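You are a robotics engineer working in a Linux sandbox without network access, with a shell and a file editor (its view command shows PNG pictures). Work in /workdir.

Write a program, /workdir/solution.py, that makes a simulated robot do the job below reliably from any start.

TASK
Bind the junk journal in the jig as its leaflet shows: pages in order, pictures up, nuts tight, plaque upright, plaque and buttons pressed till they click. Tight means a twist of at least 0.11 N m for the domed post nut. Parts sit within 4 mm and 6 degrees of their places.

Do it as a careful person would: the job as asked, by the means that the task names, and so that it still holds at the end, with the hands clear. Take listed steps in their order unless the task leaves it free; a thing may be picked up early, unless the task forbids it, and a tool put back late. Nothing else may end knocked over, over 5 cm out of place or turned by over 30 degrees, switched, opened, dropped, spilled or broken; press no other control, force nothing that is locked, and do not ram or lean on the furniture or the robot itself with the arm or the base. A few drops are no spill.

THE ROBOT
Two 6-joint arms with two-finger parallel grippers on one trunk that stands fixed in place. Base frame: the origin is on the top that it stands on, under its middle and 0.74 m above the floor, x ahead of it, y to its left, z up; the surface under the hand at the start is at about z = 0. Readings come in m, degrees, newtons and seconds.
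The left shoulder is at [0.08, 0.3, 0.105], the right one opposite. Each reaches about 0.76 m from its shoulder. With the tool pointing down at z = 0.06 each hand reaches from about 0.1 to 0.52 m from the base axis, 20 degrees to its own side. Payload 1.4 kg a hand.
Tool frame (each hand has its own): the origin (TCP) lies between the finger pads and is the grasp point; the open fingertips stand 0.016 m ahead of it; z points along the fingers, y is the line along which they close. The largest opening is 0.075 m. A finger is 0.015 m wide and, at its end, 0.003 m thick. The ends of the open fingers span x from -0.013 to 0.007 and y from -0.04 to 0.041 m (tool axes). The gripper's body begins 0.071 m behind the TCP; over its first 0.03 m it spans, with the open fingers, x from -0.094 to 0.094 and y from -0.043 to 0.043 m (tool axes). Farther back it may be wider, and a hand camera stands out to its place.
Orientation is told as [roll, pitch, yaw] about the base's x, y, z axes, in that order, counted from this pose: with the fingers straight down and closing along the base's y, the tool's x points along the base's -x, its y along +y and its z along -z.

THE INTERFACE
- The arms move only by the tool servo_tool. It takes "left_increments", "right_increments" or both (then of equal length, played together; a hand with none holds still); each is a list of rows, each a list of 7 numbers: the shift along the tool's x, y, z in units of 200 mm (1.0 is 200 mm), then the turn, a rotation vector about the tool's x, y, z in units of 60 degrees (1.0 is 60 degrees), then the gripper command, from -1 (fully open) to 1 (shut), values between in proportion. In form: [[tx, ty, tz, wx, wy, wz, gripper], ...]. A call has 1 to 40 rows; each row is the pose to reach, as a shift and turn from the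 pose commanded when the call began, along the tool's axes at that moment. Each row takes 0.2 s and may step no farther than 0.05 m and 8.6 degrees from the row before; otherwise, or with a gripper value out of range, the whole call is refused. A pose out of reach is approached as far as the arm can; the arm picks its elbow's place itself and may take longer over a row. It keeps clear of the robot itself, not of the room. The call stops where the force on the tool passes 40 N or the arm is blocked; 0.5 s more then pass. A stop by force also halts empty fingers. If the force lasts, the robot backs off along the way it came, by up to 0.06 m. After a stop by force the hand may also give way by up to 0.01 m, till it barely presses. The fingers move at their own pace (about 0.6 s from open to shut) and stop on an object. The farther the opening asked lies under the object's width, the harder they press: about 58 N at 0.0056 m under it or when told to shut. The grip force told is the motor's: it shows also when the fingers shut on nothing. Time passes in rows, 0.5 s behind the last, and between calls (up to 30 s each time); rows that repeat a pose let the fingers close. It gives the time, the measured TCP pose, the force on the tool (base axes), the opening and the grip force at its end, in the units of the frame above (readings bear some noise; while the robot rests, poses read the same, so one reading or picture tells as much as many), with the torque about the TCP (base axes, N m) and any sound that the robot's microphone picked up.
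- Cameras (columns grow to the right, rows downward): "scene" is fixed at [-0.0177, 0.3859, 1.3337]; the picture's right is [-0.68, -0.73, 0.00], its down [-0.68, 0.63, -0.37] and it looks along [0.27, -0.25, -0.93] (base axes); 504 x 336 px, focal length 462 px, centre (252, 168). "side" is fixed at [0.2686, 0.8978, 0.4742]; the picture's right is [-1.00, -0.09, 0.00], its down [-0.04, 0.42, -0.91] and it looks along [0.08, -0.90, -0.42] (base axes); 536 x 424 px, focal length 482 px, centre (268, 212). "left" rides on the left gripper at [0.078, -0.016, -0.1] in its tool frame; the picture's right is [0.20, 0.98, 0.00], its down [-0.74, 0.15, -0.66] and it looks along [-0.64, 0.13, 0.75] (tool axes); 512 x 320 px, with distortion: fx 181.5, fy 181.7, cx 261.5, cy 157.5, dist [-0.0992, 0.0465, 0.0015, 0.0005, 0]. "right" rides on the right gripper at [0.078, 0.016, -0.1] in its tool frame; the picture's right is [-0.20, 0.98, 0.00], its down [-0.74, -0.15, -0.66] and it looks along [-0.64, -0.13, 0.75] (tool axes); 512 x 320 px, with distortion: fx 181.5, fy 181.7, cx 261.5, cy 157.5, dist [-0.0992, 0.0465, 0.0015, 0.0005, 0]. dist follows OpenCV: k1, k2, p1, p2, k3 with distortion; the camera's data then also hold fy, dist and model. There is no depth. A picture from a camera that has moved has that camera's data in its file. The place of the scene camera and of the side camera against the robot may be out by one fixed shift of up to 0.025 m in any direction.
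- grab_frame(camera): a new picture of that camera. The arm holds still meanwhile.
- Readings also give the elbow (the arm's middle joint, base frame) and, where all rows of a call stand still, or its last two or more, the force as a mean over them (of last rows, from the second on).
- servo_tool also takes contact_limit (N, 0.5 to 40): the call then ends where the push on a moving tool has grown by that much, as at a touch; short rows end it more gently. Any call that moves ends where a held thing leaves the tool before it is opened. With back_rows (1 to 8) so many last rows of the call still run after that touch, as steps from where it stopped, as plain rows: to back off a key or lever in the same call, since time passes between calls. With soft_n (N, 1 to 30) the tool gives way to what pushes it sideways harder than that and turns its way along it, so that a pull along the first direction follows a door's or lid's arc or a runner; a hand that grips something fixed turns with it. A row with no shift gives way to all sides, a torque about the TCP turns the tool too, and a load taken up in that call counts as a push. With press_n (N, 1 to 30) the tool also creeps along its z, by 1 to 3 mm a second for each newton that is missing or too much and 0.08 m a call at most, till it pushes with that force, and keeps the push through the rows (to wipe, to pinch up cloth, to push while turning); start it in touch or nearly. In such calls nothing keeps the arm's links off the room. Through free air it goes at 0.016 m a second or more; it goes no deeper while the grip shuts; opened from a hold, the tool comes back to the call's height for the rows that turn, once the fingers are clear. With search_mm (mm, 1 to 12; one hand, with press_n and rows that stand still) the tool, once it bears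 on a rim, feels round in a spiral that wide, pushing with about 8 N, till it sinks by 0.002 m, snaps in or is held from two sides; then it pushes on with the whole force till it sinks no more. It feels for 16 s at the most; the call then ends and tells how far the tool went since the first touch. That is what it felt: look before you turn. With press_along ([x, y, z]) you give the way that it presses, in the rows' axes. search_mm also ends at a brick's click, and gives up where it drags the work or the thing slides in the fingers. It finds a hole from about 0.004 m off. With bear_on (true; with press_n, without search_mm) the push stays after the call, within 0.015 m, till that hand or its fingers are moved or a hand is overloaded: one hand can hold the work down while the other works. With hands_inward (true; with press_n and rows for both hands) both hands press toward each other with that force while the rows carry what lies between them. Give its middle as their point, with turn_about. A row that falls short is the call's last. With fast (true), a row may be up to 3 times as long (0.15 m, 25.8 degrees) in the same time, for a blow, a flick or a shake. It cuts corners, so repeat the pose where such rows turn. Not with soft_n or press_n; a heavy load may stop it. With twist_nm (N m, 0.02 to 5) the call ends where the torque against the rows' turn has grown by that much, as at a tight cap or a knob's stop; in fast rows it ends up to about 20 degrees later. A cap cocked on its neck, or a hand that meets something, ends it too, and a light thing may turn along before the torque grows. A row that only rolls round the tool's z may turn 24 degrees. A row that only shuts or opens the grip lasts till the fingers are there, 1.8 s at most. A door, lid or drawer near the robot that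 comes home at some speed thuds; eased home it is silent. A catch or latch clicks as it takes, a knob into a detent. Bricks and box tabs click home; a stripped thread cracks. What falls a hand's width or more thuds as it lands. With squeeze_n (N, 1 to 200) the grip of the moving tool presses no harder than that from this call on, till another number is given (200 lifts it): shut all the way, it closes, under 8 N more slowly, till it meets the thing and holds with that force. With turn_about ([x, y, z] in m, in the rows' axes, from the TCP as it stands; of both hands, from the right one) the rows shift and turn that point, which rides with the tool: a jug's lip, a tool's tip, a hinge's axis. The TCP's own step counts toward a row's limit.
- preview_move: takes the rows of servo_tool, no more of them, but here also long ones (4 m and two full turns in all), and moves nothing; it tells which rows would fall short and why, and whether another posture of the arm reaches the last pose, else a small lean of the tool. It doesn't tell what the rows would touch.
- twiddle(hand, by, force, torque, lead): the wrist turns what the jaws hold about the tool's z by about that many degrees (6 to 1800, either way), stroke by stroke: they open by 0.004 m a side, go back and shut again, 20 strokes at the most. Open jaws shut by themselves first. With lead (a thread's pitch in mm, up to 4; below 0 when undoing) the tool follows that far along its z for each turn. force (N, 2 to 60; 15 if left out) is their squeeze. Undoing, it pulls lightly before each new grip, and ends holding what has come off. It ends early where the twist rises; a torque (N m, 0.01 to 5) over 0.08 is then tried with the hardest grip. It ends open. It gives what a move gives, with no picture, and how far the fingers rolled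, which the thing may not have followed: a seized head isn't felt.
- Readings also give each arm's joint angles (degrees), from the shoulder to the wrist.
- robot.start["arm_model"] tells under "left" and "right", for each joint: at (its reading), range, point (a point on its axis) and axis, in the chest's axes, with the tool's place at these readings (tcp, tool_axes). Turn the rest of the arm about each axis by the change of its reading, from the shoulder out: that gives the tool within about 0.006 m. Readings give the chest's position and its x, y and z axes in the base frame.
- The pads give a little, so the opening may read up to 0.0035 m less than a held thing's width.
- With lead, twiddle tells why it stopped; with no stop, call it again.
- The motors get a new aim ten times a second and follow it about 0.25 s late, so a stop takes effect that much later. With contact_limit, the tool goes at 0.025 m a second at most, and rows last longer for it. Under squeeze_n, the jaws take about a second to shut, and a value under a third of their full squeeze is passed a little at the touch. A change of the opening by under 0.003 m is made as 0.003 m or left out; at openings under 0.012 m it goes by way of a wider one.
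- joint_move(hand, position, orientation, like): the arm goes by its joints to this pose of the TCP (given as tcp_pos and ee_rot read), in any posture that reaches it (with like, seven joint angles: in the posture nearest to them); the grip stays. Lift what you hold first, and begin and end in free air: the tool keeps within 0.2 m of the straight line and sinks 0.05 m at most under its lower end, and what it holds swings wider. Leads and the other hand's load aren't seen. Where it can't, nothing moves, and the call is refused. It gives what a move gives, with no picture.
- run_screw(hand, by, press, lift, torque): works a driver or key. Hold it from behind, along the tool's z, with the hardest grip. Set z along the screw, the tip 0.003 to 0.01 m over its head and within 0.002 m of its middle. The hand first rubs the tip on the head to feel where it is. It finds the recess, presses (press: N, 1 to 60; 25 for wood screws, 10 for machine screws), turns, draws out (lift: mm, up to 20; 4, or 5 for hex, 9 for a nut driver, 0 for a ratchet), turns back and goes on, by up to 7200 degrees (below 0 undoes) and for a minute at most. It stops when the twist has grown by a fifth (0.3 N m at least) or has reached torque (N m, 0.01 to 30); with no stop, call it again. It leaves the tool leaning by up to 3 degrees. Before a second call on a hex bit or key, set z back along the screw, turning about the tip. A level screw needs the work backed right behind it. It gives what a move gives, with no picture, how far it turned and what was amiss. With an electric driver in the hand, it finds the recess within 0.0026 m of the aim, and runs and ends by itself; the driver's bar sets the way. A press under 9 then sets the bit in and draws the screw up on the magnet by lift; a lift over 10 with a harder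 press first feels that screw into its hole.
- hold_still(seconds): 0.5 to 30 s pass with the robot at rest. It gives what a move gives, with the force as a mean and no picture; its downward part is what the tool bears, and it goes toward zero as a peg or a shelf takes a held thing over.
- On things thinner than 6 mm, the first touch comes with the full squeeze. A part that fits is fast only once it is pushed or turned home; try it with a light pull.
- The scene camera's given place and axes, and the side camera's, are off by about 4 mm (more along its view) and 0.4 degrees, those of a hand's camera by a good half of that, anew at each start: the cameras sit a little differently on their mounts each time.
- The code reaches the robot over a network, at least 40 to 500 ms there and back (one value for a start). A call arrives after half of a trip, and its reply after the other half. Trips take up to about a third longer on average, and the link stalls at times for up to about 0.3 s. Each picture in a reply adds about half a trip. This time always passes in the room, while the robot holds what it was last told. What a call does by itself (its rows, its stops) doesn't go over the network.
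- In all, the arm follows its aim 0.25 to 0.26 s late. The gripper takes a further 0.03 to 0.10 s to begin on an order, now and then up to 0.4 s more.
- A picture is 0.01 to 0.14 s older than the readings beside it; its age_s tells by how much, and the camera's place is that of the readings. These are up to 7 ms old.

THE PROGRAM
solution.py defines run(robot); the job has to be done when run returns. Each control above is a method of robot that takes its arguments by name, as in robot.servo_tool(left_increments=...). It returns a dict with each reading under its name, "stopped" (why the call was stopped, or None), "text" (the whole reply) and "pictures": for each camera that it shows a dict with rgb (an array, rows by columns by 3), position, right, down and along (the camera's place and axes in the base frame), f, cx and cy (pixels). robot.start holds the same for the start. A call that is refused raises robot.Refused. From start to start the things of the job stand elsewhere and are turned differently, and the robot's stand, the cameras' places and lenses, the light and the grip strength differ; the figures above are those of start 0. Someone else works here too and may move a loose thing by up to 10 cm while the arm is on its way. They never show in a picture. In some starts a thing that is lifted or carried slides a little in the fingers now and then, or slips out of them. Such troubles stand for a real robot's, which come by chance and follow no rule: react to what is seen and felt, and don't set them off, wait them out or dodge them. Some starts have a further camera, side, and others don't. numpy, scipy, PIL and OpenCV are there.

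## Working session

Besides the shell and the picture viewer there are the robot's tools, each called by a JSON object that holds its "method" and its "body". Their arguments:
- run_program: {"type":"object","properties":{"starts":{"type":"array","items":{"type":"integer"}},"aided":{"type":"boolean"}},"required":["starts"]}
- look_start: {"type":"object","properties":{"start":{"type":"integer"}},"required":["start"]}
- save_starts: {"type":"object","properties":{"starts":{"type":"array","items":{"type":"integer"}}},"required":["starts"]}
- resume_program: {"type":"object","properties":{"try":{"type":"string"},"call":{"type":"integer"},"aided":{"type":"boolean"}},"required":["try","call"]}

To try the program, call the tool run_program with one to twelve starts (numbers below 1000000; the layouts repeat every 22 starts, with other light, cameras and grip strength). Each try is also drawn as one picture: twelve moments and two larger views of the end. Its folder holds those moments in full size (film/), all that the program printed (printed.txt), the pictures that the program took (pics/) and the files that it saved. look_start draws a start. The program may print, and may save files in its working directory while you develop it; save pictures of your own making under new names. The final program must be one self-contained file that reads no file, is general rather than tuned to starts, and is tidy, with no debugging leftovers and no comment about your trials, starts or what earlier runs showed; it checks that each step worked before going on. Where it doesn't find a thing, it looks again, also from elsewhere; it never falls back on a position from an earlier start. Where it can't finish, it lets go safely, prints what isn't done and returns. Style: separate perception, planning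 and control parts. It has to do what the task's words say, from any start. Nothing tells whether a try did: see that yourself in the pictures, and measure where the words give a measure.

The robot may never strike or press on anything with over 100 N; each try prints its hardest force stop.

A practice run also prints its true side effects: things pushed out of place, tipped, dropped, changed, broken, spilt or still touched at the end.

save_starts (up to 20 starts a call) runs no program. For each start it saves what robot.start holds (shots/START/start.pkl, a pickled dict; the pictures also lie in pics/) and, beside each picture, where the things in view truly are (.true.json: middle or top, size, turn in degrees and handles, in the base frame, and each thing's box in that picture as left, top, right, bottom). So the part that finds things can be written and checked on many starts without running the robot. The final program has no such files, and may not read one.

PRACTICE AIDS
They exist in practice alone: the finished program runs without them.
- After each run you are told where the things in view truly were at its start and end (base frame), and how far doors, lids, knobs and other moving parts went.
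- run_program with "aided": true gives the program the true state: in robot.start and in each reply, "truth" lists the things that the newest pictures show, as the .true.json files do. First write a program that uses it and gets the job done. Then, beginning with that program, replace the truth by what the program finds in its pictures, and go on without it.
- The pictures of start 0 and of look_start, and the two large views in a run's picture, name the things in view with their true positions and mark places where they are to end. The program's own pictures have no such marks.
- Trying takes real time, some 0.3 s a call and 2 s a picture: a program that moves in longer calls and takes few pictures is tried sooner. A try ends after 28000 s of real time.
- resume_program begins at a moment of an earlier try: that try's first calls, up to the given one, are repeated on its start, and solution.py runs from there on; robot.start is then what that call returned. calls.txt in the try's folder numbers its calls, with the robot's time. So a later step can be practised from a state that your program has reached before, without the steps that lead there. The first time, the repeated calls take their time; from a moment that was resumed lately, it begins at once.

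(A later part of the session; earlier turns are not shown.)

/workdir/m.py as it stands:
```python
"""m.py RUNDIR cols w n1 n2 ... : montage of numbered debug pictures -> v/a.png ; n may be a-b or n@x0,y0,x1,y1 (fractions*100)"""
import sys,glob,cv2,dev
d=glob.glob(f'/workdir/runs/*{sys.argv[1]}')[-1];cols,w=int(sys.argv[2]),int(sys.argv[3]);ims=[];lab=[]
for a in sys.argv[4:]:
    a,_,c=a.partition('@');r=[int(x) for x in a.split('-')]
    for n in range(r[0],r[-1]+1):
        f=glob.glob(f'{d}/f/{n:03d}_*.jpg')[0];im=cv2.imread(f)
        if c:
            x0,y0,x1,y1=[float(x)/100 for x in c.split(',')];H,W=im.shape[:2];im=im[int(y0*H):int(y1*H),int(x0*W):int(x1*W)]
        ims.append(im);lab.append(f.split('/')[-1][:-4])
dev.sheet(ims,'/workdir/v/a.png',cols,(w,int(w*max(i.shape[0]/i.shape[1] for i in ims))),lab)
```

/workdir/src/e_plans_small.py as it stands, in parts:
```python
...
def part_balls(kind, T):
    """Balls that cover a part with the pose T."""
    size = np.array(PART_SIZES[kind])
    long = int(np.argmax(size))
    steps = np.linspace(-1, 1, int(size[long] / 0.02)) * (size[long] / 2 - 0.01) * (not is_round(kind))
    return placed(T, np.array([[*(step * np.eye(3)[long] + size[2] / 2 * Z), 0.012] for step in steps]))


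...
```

{"method": "resume_program", "body": {"try": "014_start33", "call": 613}}

```text
start 33: the program ran to its end; ended at 1542 s after 34 calls; force stops 0; side effects: jj washer0 is still touched; picture: runs/018_start33/film.png
truly, at the start (base frame, m): blue card page middle [0.326, -0.123, 0.098], turned -80.0 degrees; ledger page middle [0.176, -0.15, 0.074], turned -80.0 degrees; red card page middle [0.402, -0.11, 0.11], turned -80.0 degrees; green card page middle [0.276, -0.132, 0.09], turned -80.0 degrees; ledger page middle [0.201, -0.146, 0.078], turned -80.0 degrees; pink card page middle [0.376, -0.114, 0.106], turned -80.0 degrees; ledger page middle [0.226, -0.141, 0.082], turned -80.0 degrees; yellow card page middle [0.301, -0.128, 0.094], turned -80.0 degrees; purple card page middle [0.351, -0.119, 0.102], turned -80.0 degrees; ledger page middle [0.251, -0.137, 0.086], turned -80.0 degrees; front cover middle [0.426, -0.105, 0.117], turned -80.0 degrees; spine strip middle [0.383, 0.381, 0.018], turned -92.0 degrees; brass washer middle [0.42, 0.299, 0.018], turned 88.0 degrees; brass washer middle [0.375, 0.301, 0.018], turned 88.0 degrees; domed post nut middle [0.384, 0.057, 0.009], turned 167.0 degrees; snap button middle [0.131, 0.366, 0.004], turned -175.0 degrees
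truly, at the end (base frame, m): blue card page middle [0.269, 0.143, 0.045], turned -90.0 degrees; ledger page middle [0.27, 0.143, 0.045], turned -90.0 degrees; red card page middle [0.27, 0.143, 0.046], turned -90.0 degrees; green card page middle [0.27, 0.143, 0.047], turned -90.0 degrees; ledger page middle [0.269, 0.143, 0.048], turned -90.0 degrees; pink card page middle [0.27, 0.143, 0.049], turned -90.0 degrees; ledger page middle [0.269, 0.143, 0.05], turned -90.0 degrees; yellow card page middle [0.27, 0.143, 0.051], turned -90.0 degrees; purple card page middle [0.269, 0.143, 0.052], turned -89.0 degrees; ledger page middle [0.269, 0.143, 0.053], turned -89.0 degrees; front cover middle [0.27, 0.141, 0.057], turned -89.0 degrees; spine strip middle [0.27, 0.179, 0.06], turned -89.0 degrees; brass washer middle [0.419, 0.299, 0.018], turned 87.0 degrees; brass washer middle [0.375, 0.301, 0.018], turned 88.0 degrees; domed post nut middle [0.384, 0.057, 0.009], turned 167.0 degrees; snap button middle [0.131, 0.366, 0.004], turned -175.0 degrees
IndexError: too many indices for array: array is 1-dimensional, but 2 were indexed
calls 647 t 1541.8 cpu 9
```

```bash
cd /workdir; grep -v "\] move" runs/018_start33/log.txt | cut -c1-200 | tail -50; tail -12 runs/018_start33/replies.txt | cut -c1-260
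```

```text
[618 1483s c4] #2 lying_strip match 0.37/140 d [ 0.5  1.6 -0. ] [0.  0.  0.4] 0 [380.4 376.3  16. ]
[618 1483s c5] grasp strip left True tip [ 0.  0. -3.] tool z [ 0.  0. -1.]
[621 1492s c5] #3 ready_strip match 0.31/178 d [-0.3  0.5  0. ] [ 0.   0.  -0.1]
[624 1496s c5] #4 at_strip [-0.0353 -0.1885  0.3149]
[625 1498s c5] gripped 0.021 53.100
[627 1502s c5] checkpoint held0 627
[629 1508s c5] #5 jig match 0.37/495 d [ 0.1  1.2 -0.5] [-0.2  0.2  0.6]
[629 1508s c5] learnt left left over [0.001  0.5702] zero [ 0.4  0.2 -0.1 -2.6  1.3  1.9] seat [ 0.003   0.0022 -0.0023]
[629 1508s c5] #6 held_strip match 0.38/154 d [ 0.7 -0.9 -0. ] [ 0.  -0.3  0.5] tilt 0.455
[629 1508s c5] #7 pin match 0.00/0 d [0. 0. 0.] [0. 0. 0.]
[629 1508s c5] #8 pin match 0.00/0 d [0. 0. 0.] [0. 0. 0.]
[631 1512s c5] above [ 1.3  0.2 16. ]
[632 1512s c6] #9 jig match 0.37/519 d [ 0.3  0.4 -0.2] [-0.3  0.1  0.2]
[632 1512s c6] learnt left left over [0.0011 0.3573] zero [ 0.4  0.1 -0.1 -2.6  1.3  1.9] seat [ 0.0031  0.0021 -0.0024]
[632 1512s c6] #10 held_strip match 0.28/154 d [-0.2  1.  -0. ] [-0.   0.3  0.5] tilt 0.313
[632 1512s c6] #11 pin match 0.00/0 d [0. 0. 0.] [0. 0. 0.]
[632 1512s c6] #12 pin match 0.00/0 d [0. 0. 0.] [0. 0. 0.]
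[632 1512s c6] above seen [ 0.4  0.8 16.6]
[633 1515s c6] down [ 0.8 -0.2  5. ]
[634 1515s c6] #13 down
[637 1520s c6] #14 left
[637 1520s c6] checkpoint p1 637
[640 1529s c8] #15 lying_washer match 0.45/39 d [-1.4  0.5 -0. ] [0. 0. 0.] 0 [416.9 294.4  17. ]
[640 1529s c8] grasp washer left True tip [ 0.  0. -3.] tool z [ 0.  0. -1.]
[643 1535s c9] #16 ready_washer match 0.47/36 d [-0.1 -0.1 -0. ] [0. 0. 0.]
[646 1540s c9] #17 at_washer [ 0.8104 -0.2118  0.2394]
[647 1542s c9] gripped 0.017 53.500
[647 1542s c9] Traceback (most recent call last):
  File "/workdir/dev.py", line 91, in harness
    try: main(robot)
         ~~~~^^^^^^^
  File "solution.py", line 35, in main
    Piece(place,lookout,kind,spot).mount()
    ~~~~~~~~~~~~~~~~~~~~~~~~~~~~~~~~~~~~^^
  File "/workdir/src/i_parts.py", line 90, in mount
    self.pick(part, grasp)
    ~~~~~~~~~^^^^^^^^^^^^^
  File "/workdir/src/i_parts.py", line 129, in pick
    self.taken(inverse(held))
    ~~~~~~~~~~^^^^^^^^^^^^^^^
  File "/workdir/src/i_parts.py", line 99, in taken
    self.hold, self.arm.load = hold, part_balls(self.kind, inverse(hold))
                                     ~~~~~~~~~~^^^^^^^^^^^^^^^^^^^^^^^^^^
  File "/workdir/src/e_plans_small.py", line 67, in part_balls
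    return placed(T, np.array([[*(step * np.eye(3)[long] + size[2] / 2 * Z), 0.012] for step in steps]))
  File "/workdir/src/d_planning.py", line 40, in placed
    centres = balls[:, :3] @ np.swapaxes(T[..., :3, :3], -1, -2) + T[..., None, :3, 3]
              ~~~~~^^^^^^^
IndexError: too many indices for array: array is 1-dimensional, but 2 were indexed

630 servo_tool left {'left_increments': 3} t 1510.6 stop None p [0.2696, 0.1817, 0.0936] F [2.2, -0.4, 2.2] M [0.06, 0.03, 0.01] o 0.0209 53.2 []
631 servo_tool left {'left_increments': 4} t 1512.3 stop None p [0.2707, 0.1825, 0.0885] F [-0.3, -0.2, 1.7] M [0.03, 0.01, 0.0] o 0.0209 53.4 []
633 servo_tool left {'left_increments': 6} t 1515.3 stop None p [0.2706, 0.182, 0.0771] F [1.0, -0.1, 3.4] M [0.01, -0.09, 0.01] o 0.0209 52.9 []
635 servo_tool left {'left_increments': 2} t 1517.5 stop None p [0.2692, 0.1823, 0.0757] F [0.8, -0.7, 1.3] M [0.04, 0.05, -0.01] o 0.0299 0.1 []
636 servo_tool left {'left_increments': 6} t 1519.5 stop None p [0.2676, 0.183, 0.1147] F [1.3, -0.8, -0.8] M [0.01, -0.04, 0.01] o 0.0299 0.0 []
638 servo_tool left {'left_increments': 2} t 1521.7 stop None p [0.2678, 0.1827, 0.1154] F [-0.7, -1.1, -1.2] M [0.01, -0.04, 0.05] o 0.0 40.3 []
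639 servo_tool left {'left_increments': 33} t 1529.2 stop None p [0.4346, 0.2566, 0.0614] F [3.3, -0.6, 1.3] M [0.02, -0.03, -0.05] o 0.0 40.8 []
641 servo_tool left {'left_increments': 2} t 1533.3 stop None p [0.4337, 0.2569, 0.0609] F [-0.8, 0.2, 0.5] M [0.0, -0.01, -0.05] o 0.0299 0.0 []
642 servo_tool left {'left_increments': 5} t 1535.2 stop None p [0.4217, 0.298, 0.0776] F [6.0, -2.3, 0.8] M [0.04, -0.06, 0.03] o 0.0299 0.0 []
644 servo_tool left {'left_increments': 4} t 1537.5 stop None p [0.4209, 0.299, 0.0516] F [0.9, -0.1, 1.1] M [0.03, 0.06, 0.02] o 0.0299 0.1 []
645 servo_tool left {'left_increments': 6} t 1539.6 stop None p [0.4206, 0.2992, 0.0294] F [0.2, -0.2, 1.4] M [0.02, 0.04, 0.01] o 0.0299 0.1 []
647 servo_tool left {'left_increments': 2} t 1541.8 stop None p [0.4203, 0.2991, 0.0281] F [1.2, -1.5, 2.3] M [-0.01, 0.0, -0.01] o 0.0167 53.5 []
```

```bash
cd /workdir; sed -i 's|steps = np.linspace(-1, 1, int(size\[long\] / 0.02)) \* (size\[long\] / 2 - 0.01) \* (not is_round(kind))|steps = np.linspace(-1, 1, int(size[long] / 0.021) + 1) * max(size[long] / 2 - 0.01, 0)|' src/e_plans_small.py; python m.py 018_start33 3 540 3@20,0,80,70 4@20,0,80,70 6@20,0,80,70 10@20,0,80,70 13@20,0,80,70 14@20,0,80,70; cp v/a.png v/b.png
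```

```text
(no output)
```

View /workdir/v/b.png

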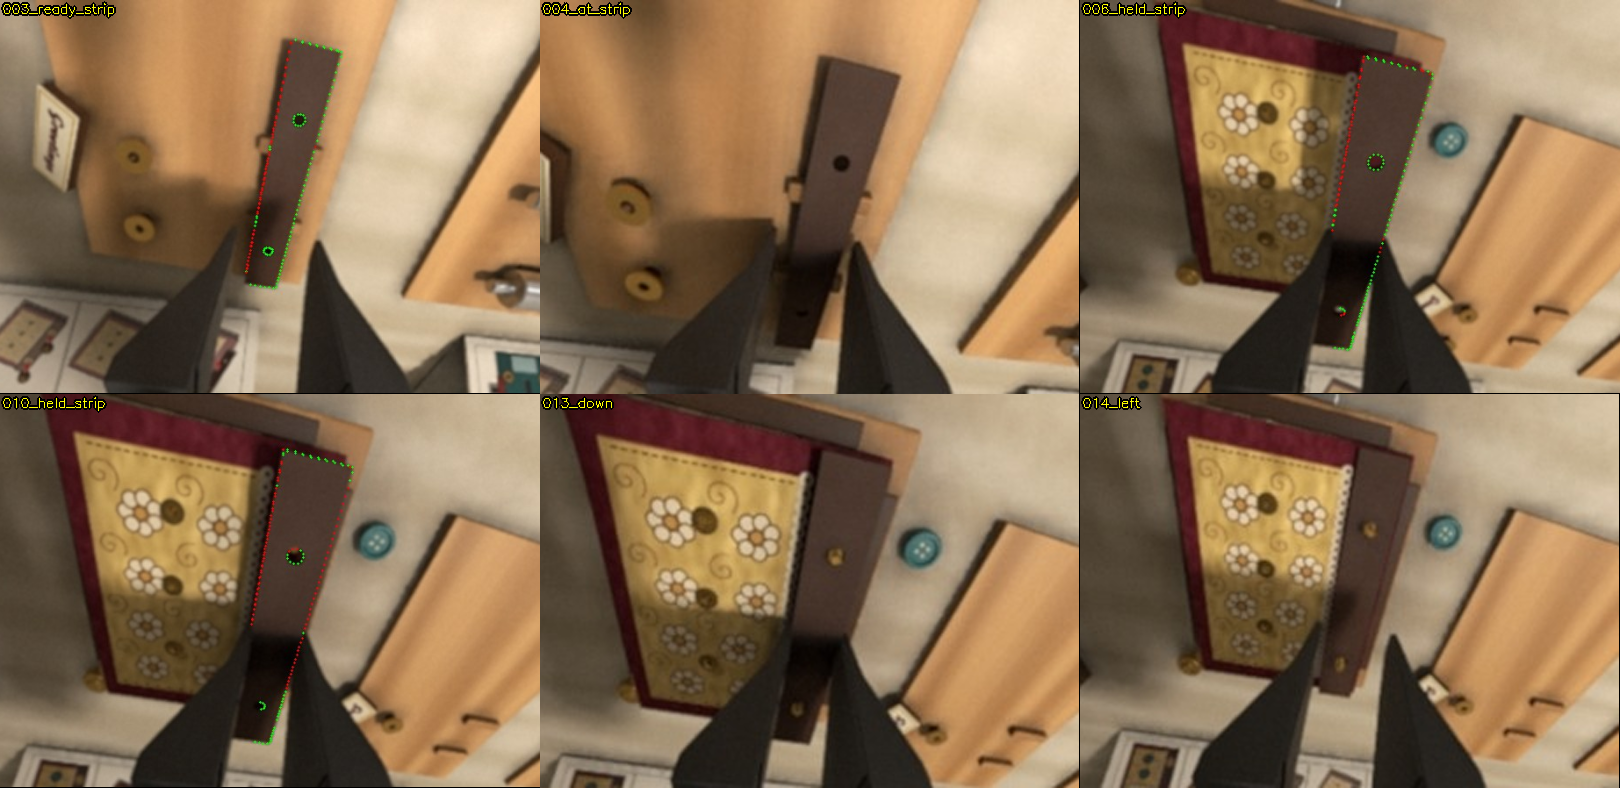

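{"method": "resume_program", "body": {"try": "014_start33", "call": 613}}

```text
start 33: the program ran to its end; ended at 1589 s after 58 calls; force stops 0; side effects: jj washer1 is still touched; picture: runs/019_start33/film.png
truly, at the start (base frame, m): blue card page middle [0.326, -0.123, 0.098], turned -80.0 degrees; ledger page middle [0.176, -0.15, 0.074], turned -80.0 degrees; red card page middle [0.402, -0.11, 0.11], turned -80.0 degrees; green card page middle [0.276, -0.132, 0.09], turned -80.0 degrees; ledger page middle [0.201, -0.146, 0.078], turned -80.0 degrees; pink card page middle [0.376, -0.114, 0.106], turned -80.0 degrees; ledger page middle [0.226, -0.141, 0.082], turned -80.0 degrees; yellow card page middle [0.301, -0.128, 0.094], turned -80.0 degrees; purple card page middle [0.351, -0.119, 0.102], turned -80.0 degrees; ledger page middle [0.251, -0.137, 0.086], turned -80.0 degrees; front cover middle [0.426, -0.105, 0.117], turned -80.0 degrees; spine strip middle [0.383, 0.381, 0.018], turned -92.0 degrees; brass washer middle [0.42, 0.299, 0.018], turned 88.0 degrees; brass washer middle [0.375, 0.301, 0.018], turned 88.0 degrees; domed post nut middle [0.384, 0.057, 0.009], turned 167.0 degrees; snap button middle [0.131, 0.366, 0.004], turned -175.0 degrees
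truly, at the end (base frame, m): blue card page middle [0.269, 0.143, 0.045], turned -90.0 degrees; ledger page middle [0.27, 0.143, 0.045], turned -90.0 degrees; red card page middle [0.27, 0.143, 0.046], turned -91.0 degrees; green card page middle [0.27, 0.143, 0.047], turned -90.0 degrees; ledger page middle [0.269, 0.143, 0.048], turned -90.0 degrees; pink card page middle [0.27, 0.143, 0.049], turned -90.0 degrees; ledger page middle [0.269, 0.143, 0.05], turned -90.0 degrees; yellow card page middle [0.27, 0.143, 0.051], turned -90.0 degrees; purple card page middle [0.269, 0.143, 0.052], turned -89.0 degrees; ledger page middle [0.269, 0.143, 0.053], turned -89.0 degrees; front cover middle [0.27, 0.141, 0.057], turned -89.0 degrees; spine strip middle [0.27, 0.18, 0.068], turned -89.0 degrees; brass washer middle [0.229, 0.178, 0.067], turned 147.0 degrees; brass washer middle [0.376, 0.301, 0.066], turned 88.0 degrees; domed post nut middle [0.384, 0.057, 0.009], turned 167.0 degrees; snap button middle [0.131, 0.366, 0.004], turned -175.0 degrees
<run_path>.Trouble: the place is out of the left arm's reach
calls 671 t 1588.9 cpu 12
```

```bash
cd /workdir; cat > lg.sh <<'E'
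#!/bin/bash
# lg.sh RUN [from-pattern] : short log
d=$(ls -d /workdir/runs/*$1 | tail -1)
grep -v "\] move\|learnt\|checkpoint\|^    \|^  *\^" $d/log.txt | sed -e 's/ [0-9]*s c[0-9]*\]/]/' -e 's/  */ /g' -e 's/\[ /[/g' -e 's/ \]/]/g' | cut -c1-${W:-170}
E
chmod +x lg.sh; ./lg.sh 019_start33 | sed -n '8,60p'; python m.py 019_start33 4 400 13@30,0,70,60 14@30,0,70,60 17@30,15,70,60 19@30,15,70,60 22@30,15,70,60 24@30,15,70,60 25@30,15,70,60 26@30,15,70,60
```

```text
[629] #5 jig match 0.36/503 d [-0.3 1.3 -0.7] [-0.2 0.3 0.5]
[629] #6 held_strip match 0.36/153 d [0.6 -0.9 0.1] [0. -0. 0.] tilt 0.150
[629] #7 pin match 0.00/0 d [0. 0. 0.] [0. 0. 0.]
[629] #8 pin match 0.00/0 d [0. 0. 0.] [0. 0. 0.]
[631] above [1.4 0.3 16.5]
[632] #9 jig match 0.37/542 d [0.5 -0.1 -0.4] [-0.4 0.1 0.2]
[632] #10 held_strip match 0.28/160 d [-0.3 -0.7 -0.1] [-0. 0.4 0.2] tilt 0.348
[632] #11 pin match 0.00/0 d [0. 0. 0.] [0. 0. 0.]
[632] #12 pin match 0.00/0 d [0. 0. 0.] [0. 0. 0.]
[632] above seen [0.3 -1. 17.]
[633] down [0.3 -0.4 10.3]
[634] #13 down
[637] #14 left
[640] #15 lying_washer match 0.46/41 d [-1.3 0.3 -0.] [0. 0. 0.] 0 [416.9 294.2 17.]
[640] grasp washer left True tip [0. 0. -3.] tool z [0. 0. -1.]
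[643] #16 ready_washer match 0.48/36 d [-0.1 -0.2 -0.] [0. 0. 0.]
[646] #17 at_washer [0.2087 -0.0935 0.1794]
[647] gripped 0.017 53.500
[651] #18 jig match 0.29/663 d [-0.9 -0.3 -0.3] [0.2 0.2 -0.1]
[651] #19 held_washer match 0.44/32 d [-0.7 0.7 -0.1] [0.1 0. 0.] tilt 0.642
[651] #20 pin match 0.16/18 d [0. 0.1 0.] [0. 0. 0.]
[653] above [-0.5 -0.7 11.]
[654] #21 jig match 0.29/679 d [-0. -0.4 -0.2] [0.2 0.1 -0.1]
[654] #22 held_washer match 0.31/31 d [-0.4 -0.6 0.] [-0. 0. -0.] tilt 0.087
[654] #23 pin match 0.03/1 d [0. -0. 0.] [0. 0. 0.]
[654] above seen [-0.1 -0.5 10.7]
[655] down [0.3 0.1 6.3]
[656] #24 down
[659] #25 left
[662] #26 lying_washer match 0.46/38 d [0.3 -2.4 -0.] [0. 0. 0.] 0 [372. 295.8 17.]
[662] grasp washer left True tip [0. 0. -3.] tool z [0. 0. -1.]
[665] #27 ready_washer match 0.45/36 d [-0.2 0.1 -0.] [0. 0. 0.]
[668] #28 at_washer [2.016 -0.1576 -1.6567]
[669] gripped 0.017 53.400
[671] Traceback (most recent call last):
 File "/workdir/dev.py", line 91, in harness
 File "solution.py", line 35, in main
 File "/workdir/src/i_parts.py", line 93, in mount
 File "/workdir/src/i_parts.py", line 188, in fit_on
 File "/workdir/src/g_task.py", line 16, in travel
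 File "/workdir/src/f_control.py", line 189, in travel
<run_path>.Trouble: the place is out of the left arm's reach
```

View /workdir/v/a.png

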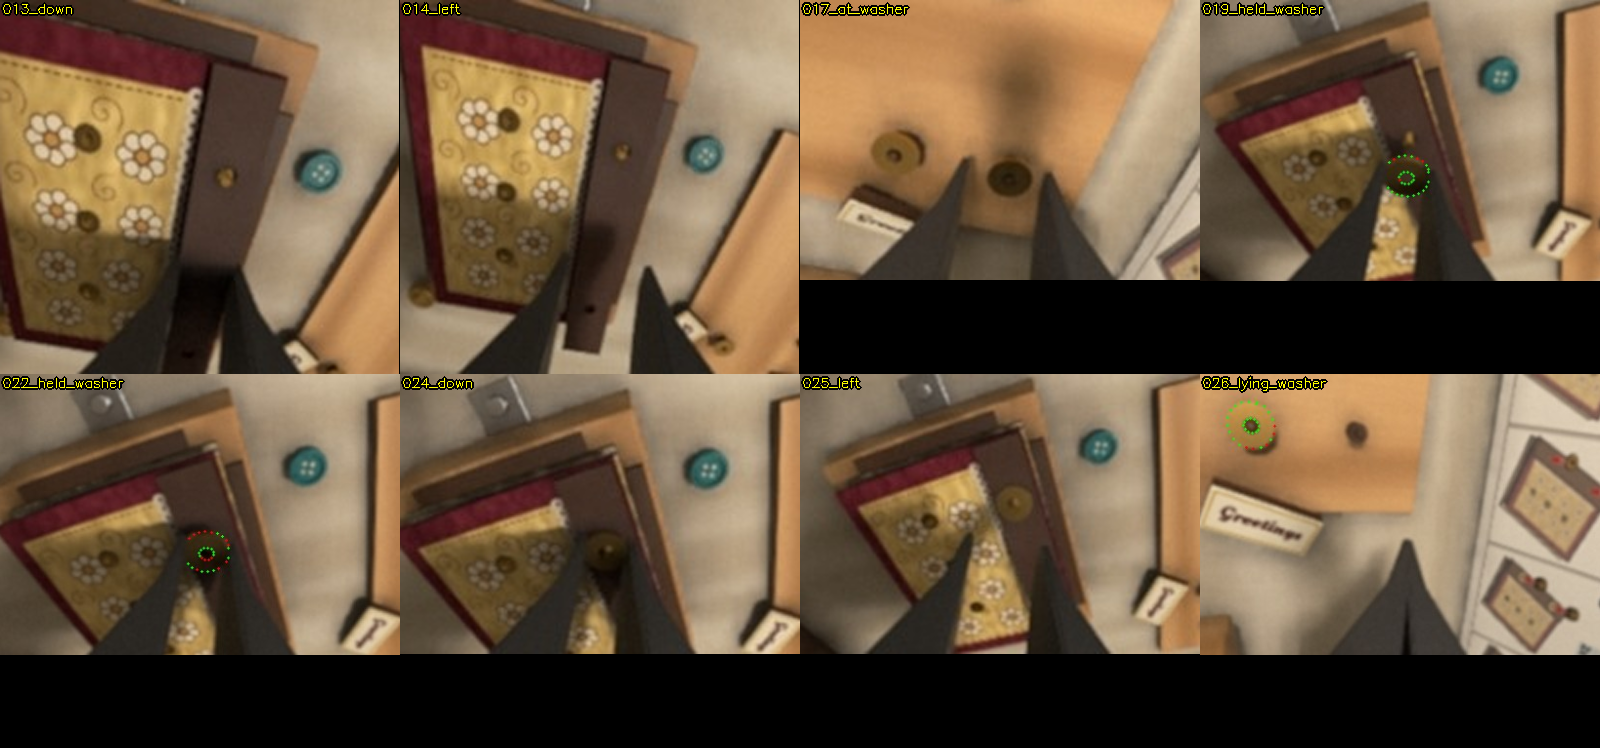

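```bash
cd /workdir; grep "\] move" runs/019_start33/log.txt | sed -e 's/ [0-9]*s c[0-9]*\]/]/' -e 's/  */ /g' -e 's/\[ /[/g' -e 's/ \]/]/g' | cut -c1-175 | sed -n '3,40p'
```

```text
[617] move l 8 q [8. 16. 104. 69. 103. -96.] err [-0.09 0.3 -0.14 0.26 -0.33 -0.03] hd [-1. 1. -1. -1. -1. -1.] mm [-0.6 -0.3 -1.4] [0.16 0.04 -0.21 -0.19 0.05 0.18 0.19 0.5 0
[620] move l 19 q [-12. 26. 83. 74. 89. -15.] err [-0.26 0.11 -0.11 0.03 0.04 -0.17] hd [-1. 1. -1. 1. -1. 1.] mm [-0. 1.8 -0.2] [0.13 0.13 -0.2 -0.13 -0.07 0.17 0.2 0.51 0.39
[622] move l 4 q [-12. 27. 89. 67. 89. -15.] err [-0.11 0.35 -0.07 0.26 0.03 -0.29] hd [-1. 1. 1. -1. -1. 0.1] mm [-1.2 0.8 -1.5] [0.04 0.15 -0.22 -0.14 -0.04 0.12 0.23 0.52 0
[623] move l 6 q [-12. 28. 91. 63. 89. -16.] err [0.14 0.03 0.15 -0.25 0.17 -0.13] hd [-1. 1. 1. -1. -1. -0.] mm [0.3 -0.2 -0.8] [0. 0.24 -0.18 -0.09 -0.03 0.1 0.23 0.52 0.44 
[626] move l 4 q [-12. 28. 90. 65. 89. -15.] err [0.17 -0.39 -0.39 0.38 0.17 -0.12] hd [-1. -1. -1. 1. -1. 0.8] mm [1. -0.2 3.9] [0. 0.24 -0.18 -0.09 -0.03 0.1 0.23 0.52 0.44 
[627] move l 5 q [-12. 27. 83. 73. 89. -15.] err [-0.01 -0.35 0.06 0.1 -0.01 -0.01] hd [-1. -1. -1. 1. -1. 1.] mm [-0.5 -0.1 1.8] [0. 0.24 -0.18 -0.09 -0.03 0.1 0.23 0.52 0.44
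[628] move l 26 q [25. 5. 104. 74. 88. 23.] err [0.08 0.07 -0.2 -0.11 0.21 0.2] hd [-1. 1. 1. 1. -1. 1.] mm [1.3 -0.5 0.3] [0. 0.13 -0.19 -0.05 -0.03 0.1 0.23 0.59 0.45 0.36 0
[630] move l 4 q [24. 5. 107. 71. 88. 23.] err [-0.16 -0.01 0.11 0. 0.13 -0.24] hd [-1. 1. 1. -1. -1. 0.] mm [-0. 1.4 -0.4] [0.01 0.14 -0.24 -0.09 0.02 0.14 0.23 0.6 0.41 0.34
[631] move l 4 q [24. 5. 108. 70. 88. 23.] err [0.28 -0.01 0.38 -0.21 0.1 -0.16] hd [-1. 1. 1. -1. -1. 0.] mm [-1.4 -0.3 -1.5] [-0.03 0.14 -0.22 -0.09 0.06 0.13 0.24 0.6 0.42 
[633] move l 6 q [24. 5. 110. 68. 88. 23.] err [0. 0.24 1.19 -1.38 0.06 -0.19] hd [-1. 1. 1. -1. -1. -1.] mm [-0.3 0.4 -6.3] [0.02 0.15 -0.15 -0.12 0.07 0.13 0.23 0.6 0.44 0.3
[636] move l 6 q [24. 4. 104. 75. 88. 23.] err [-0.08 0.4 -0.62 0.19 0.08 -0.09] hd [-1. -1. -1. 1. -1. -0.3] mm [2.1 -0.2 0.8] [0.02 0.15 -0.15 -0.12 0.07 0.13 0.23 0.6 0.44 
[639] move l 32 q [17. 29. 86. 70. 100. -84.] err [0.04 -0.24 -0.03 0.18 0.05 -0.19] hd [-1. 1. 1. 1. -1. 1.] mm [-0.2 -0.1 1.8] [0. 0.21 -0.26 -0.11 0.09 0.13 0.23 0.58 0.49 
[642] move l 5 q [7. 24. 87. 73. 89. -84.] err [-0.23 -0.3 -0.04 -0.06 -0.2 -0.65] hd [-1. -1. 1. 1. -1. 0.5] mm [1. 0.9 1.8] [0.03 0.13 -0.28 -0.06 0.11 0.07 0.23 0.56 0.49 0
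[644] move l 4 q [7. 24. 92. 66. 89. -84.] err [0.02 0.33 0.19 -0.06 -0.1 -0.57] hd [-0.9 1. 1. -1. -1. 0.6] mm [-0.6 -0.3 -2.9] [-0.03 0.04 -0.3 -0.07 0.08 0.01 0.24 0.6 0.47
[645] move l 5 q [7. 25. 95. 62. 89. -84.] err [0.04 0.26 -0.2 0.05 0.01 -0.55] hd [-0.9 1. 1. -1. -1. 0.5] mm [1. -0.3 -0.7] [-0.02 0.13 -0.25 -0.08 0.06 -0.04 0.24 0.65 0.47
[648] move l 4 q [6. 25. 93. 65. 89. -84.] err [0.22 -0.22 0.38 -0.38 0.14 -0.04] hd [-1. -1. -1. 1. -1. 1.] mm [-0.1 -1. -0.2] [-0.02 0.13 -0.25 -0.08 0.06 -0.04 0.24 0.65 0.
[649] move l 6 q [7. 24. 87. 73. 89. -84.] err [-0.09 -0.3 0.12 0.17 -0.01 -0.25] hd [-1. -1. -1. 1. -1. 1.] mm [-1. 0.7 1.3] [-0.02 0.13 -0.25 -0.08 0.06 -0.04 0.24 0.65 0.47
[650] move l 26 q [33. -2. 110. 74. 89. 2.] err [-0.24 0.43 -0.04 0.1 -0.13 -0.2] hd [1. -1. 1. 1. -1. 1.] mm [0.2 0.7 -1.3] [-0.03 0.07 -0.23 -0.04 0.06 -0.09 0.24 0.68 0.46 
[652] move l 3 q [33. -1. 113. 71. 89. 3.] err [-0.16 -0.17 -0.04 -0.07 -0.1 -0.26] hd [1. 1. 1. -1. -0.6 0.9] mm [0.7 0.2 0.7] [-0.09 0.17 -0.21 -0.01 0.03 -0.12 0.21 0.64 0.
[653] move l 4 q [33. -0. 114. 70. 89. 3.] err [-0.22 -0.2 0.16 -0.18 -0.05 -0.29] hd [1. 1. 1. -1. -0.6 0.9] mm [0.5 0.8 -0.] [-0.12 0.13 -0.23 -0.03 0.02 -0.16 0.2 0.62 0.48
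[655] move l 4 q [33. -0. 115. 69. 89. 2.] err [0.01 0.08 0.45 -0.5 -0.13 -0.3] hd [1. 1. 1. -1. -0.1 0.5] mm [-0.3 -0. -2.3] [-0.15 0.1 -0.22 -0.06 0.02 -0.2 0.18 0.61 0.49 0
[658] move l 7 q [33. -1. 107. 78. 88. 2.] err [-0.22 0.27 -0.18 -0.21 0.18 -0.1] hd [0.9 -1. -1. 1. -1. 1.] mm [2.2 0.2 -0.5] [-0.15 0.1 -0.22 -0.06 0.02 -0.2 0.18 0.61 0.49 
[661] move l 26 q [20. 15. 105. 50. 107. -78.] err [0.2 0.06 0.28 -0.12 0.06 0.32] hd [-1. 1. 1. 1. -1. 1.] mm [-1.3 -0.8 -1.6] [-0.18 0.15 -0.26 -0.12 0.07 -0.22 0.17 0.59 0.
[664] move l 12 q [7. 13. 100. 70. 89. -85.] err [0.19 0.27 -0.25 0.02 0.13 0.46] hd [-1. 1. 1. 1. -1. 1.] mm [0.7 -0.8 -0.3] [-0.13 0.18 -0.19 -0.12 0.06 -0.15 0.16 0.61 0.53
[666] move l 4 q [7. 15. 105. 63. 89. -84.] err [0.14 0.01 0.16 -0.12 0.06 -0.18] hd [-1. 1. 1. -1. -1. 0.9] mm [-0.2 -0.5 -0.7] [-0.1 0.23 -0.23 -0.14 0.08 -0.06 0.15 0.62 0.
[667] move l 5 q [7. 17. 108. 58. 89. -84.] err [0.11 -0.34 0.14 0.15 0.05 -0.19] hd [-1. 1. 1. -1. -1. 0.8] mm [-0.8 -0.4 1.3] [-0.06 0.24 -0.2 -0.15 0.09 -0.09 0.14 0.62 0.5
[670] move l 3 q [7. 16. 106. 61. 89. -84.] err [0.1 -0.25 0.14 0.16 0.02 -0.15] hd [-1. -1. -1. 1. -1. 1.] mm [-1.1 -0.3 0.8] [-0.06 0.24 -0.2 -0.15 0.09 -0.09 0.14 0.62 0.52
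[671] move l 6 q [7. 14. 100. 69. 89. -84.] err [0.04 0.09 -0.35 0.27 -0.03 -0.03] hd [-1. -1. -1. 1. -1. 1.] mm [0.6 -0.4 1.] [-0.06 0.24 -0.2 -0.15 0.09 -0.09 0.14 0.62 0.52
```

```bash
cd /workdir; ls; wc -l src/*.py
```

```text
__pycache__
ba1.py
cu.py
dev.py
dry.py
f1.py
f2.py
f3.py
g1.py
geo.py
hints_all.pkl
jigs.pkl
lg.sh
lib0.py
m.py
mont.py
pics
pl.py
plaque_avg.pkl
runs
shots
solution.py
src
start0
t1.py
t10.py
t11.py
t12.py
t13.py
t14.py
t15.py
t16.py
t17.py
t18.py
t19.py
t2.py
t20.py
t21.py
t22.py
t23.py
t24.py
t25.py
t26.py
t27.py
t28.py
t29.py
t3.py
t30.py
t31.py
t32.py
t33.py
t34.py
t35.py
t36.py
t4.py
t5.py
t6.py
t7.py
t8.py
t9.py
tab.py
top.py
v
x_old.py
zoom.py
   263 src/a_geometry.py
   414 src/b_vision.py
   136 src/c_things.py
   303 src/c_things_small.py
   172 src/d_planning.py
   299 src/e_plans.py
   234 src/e_plans_small.py
   209 src/f_control.py
    82 src/g_task.py
   197 src/h_sheets.py
   190 src/i_parts.py
     5 src/z_run.py
  2504 total
```

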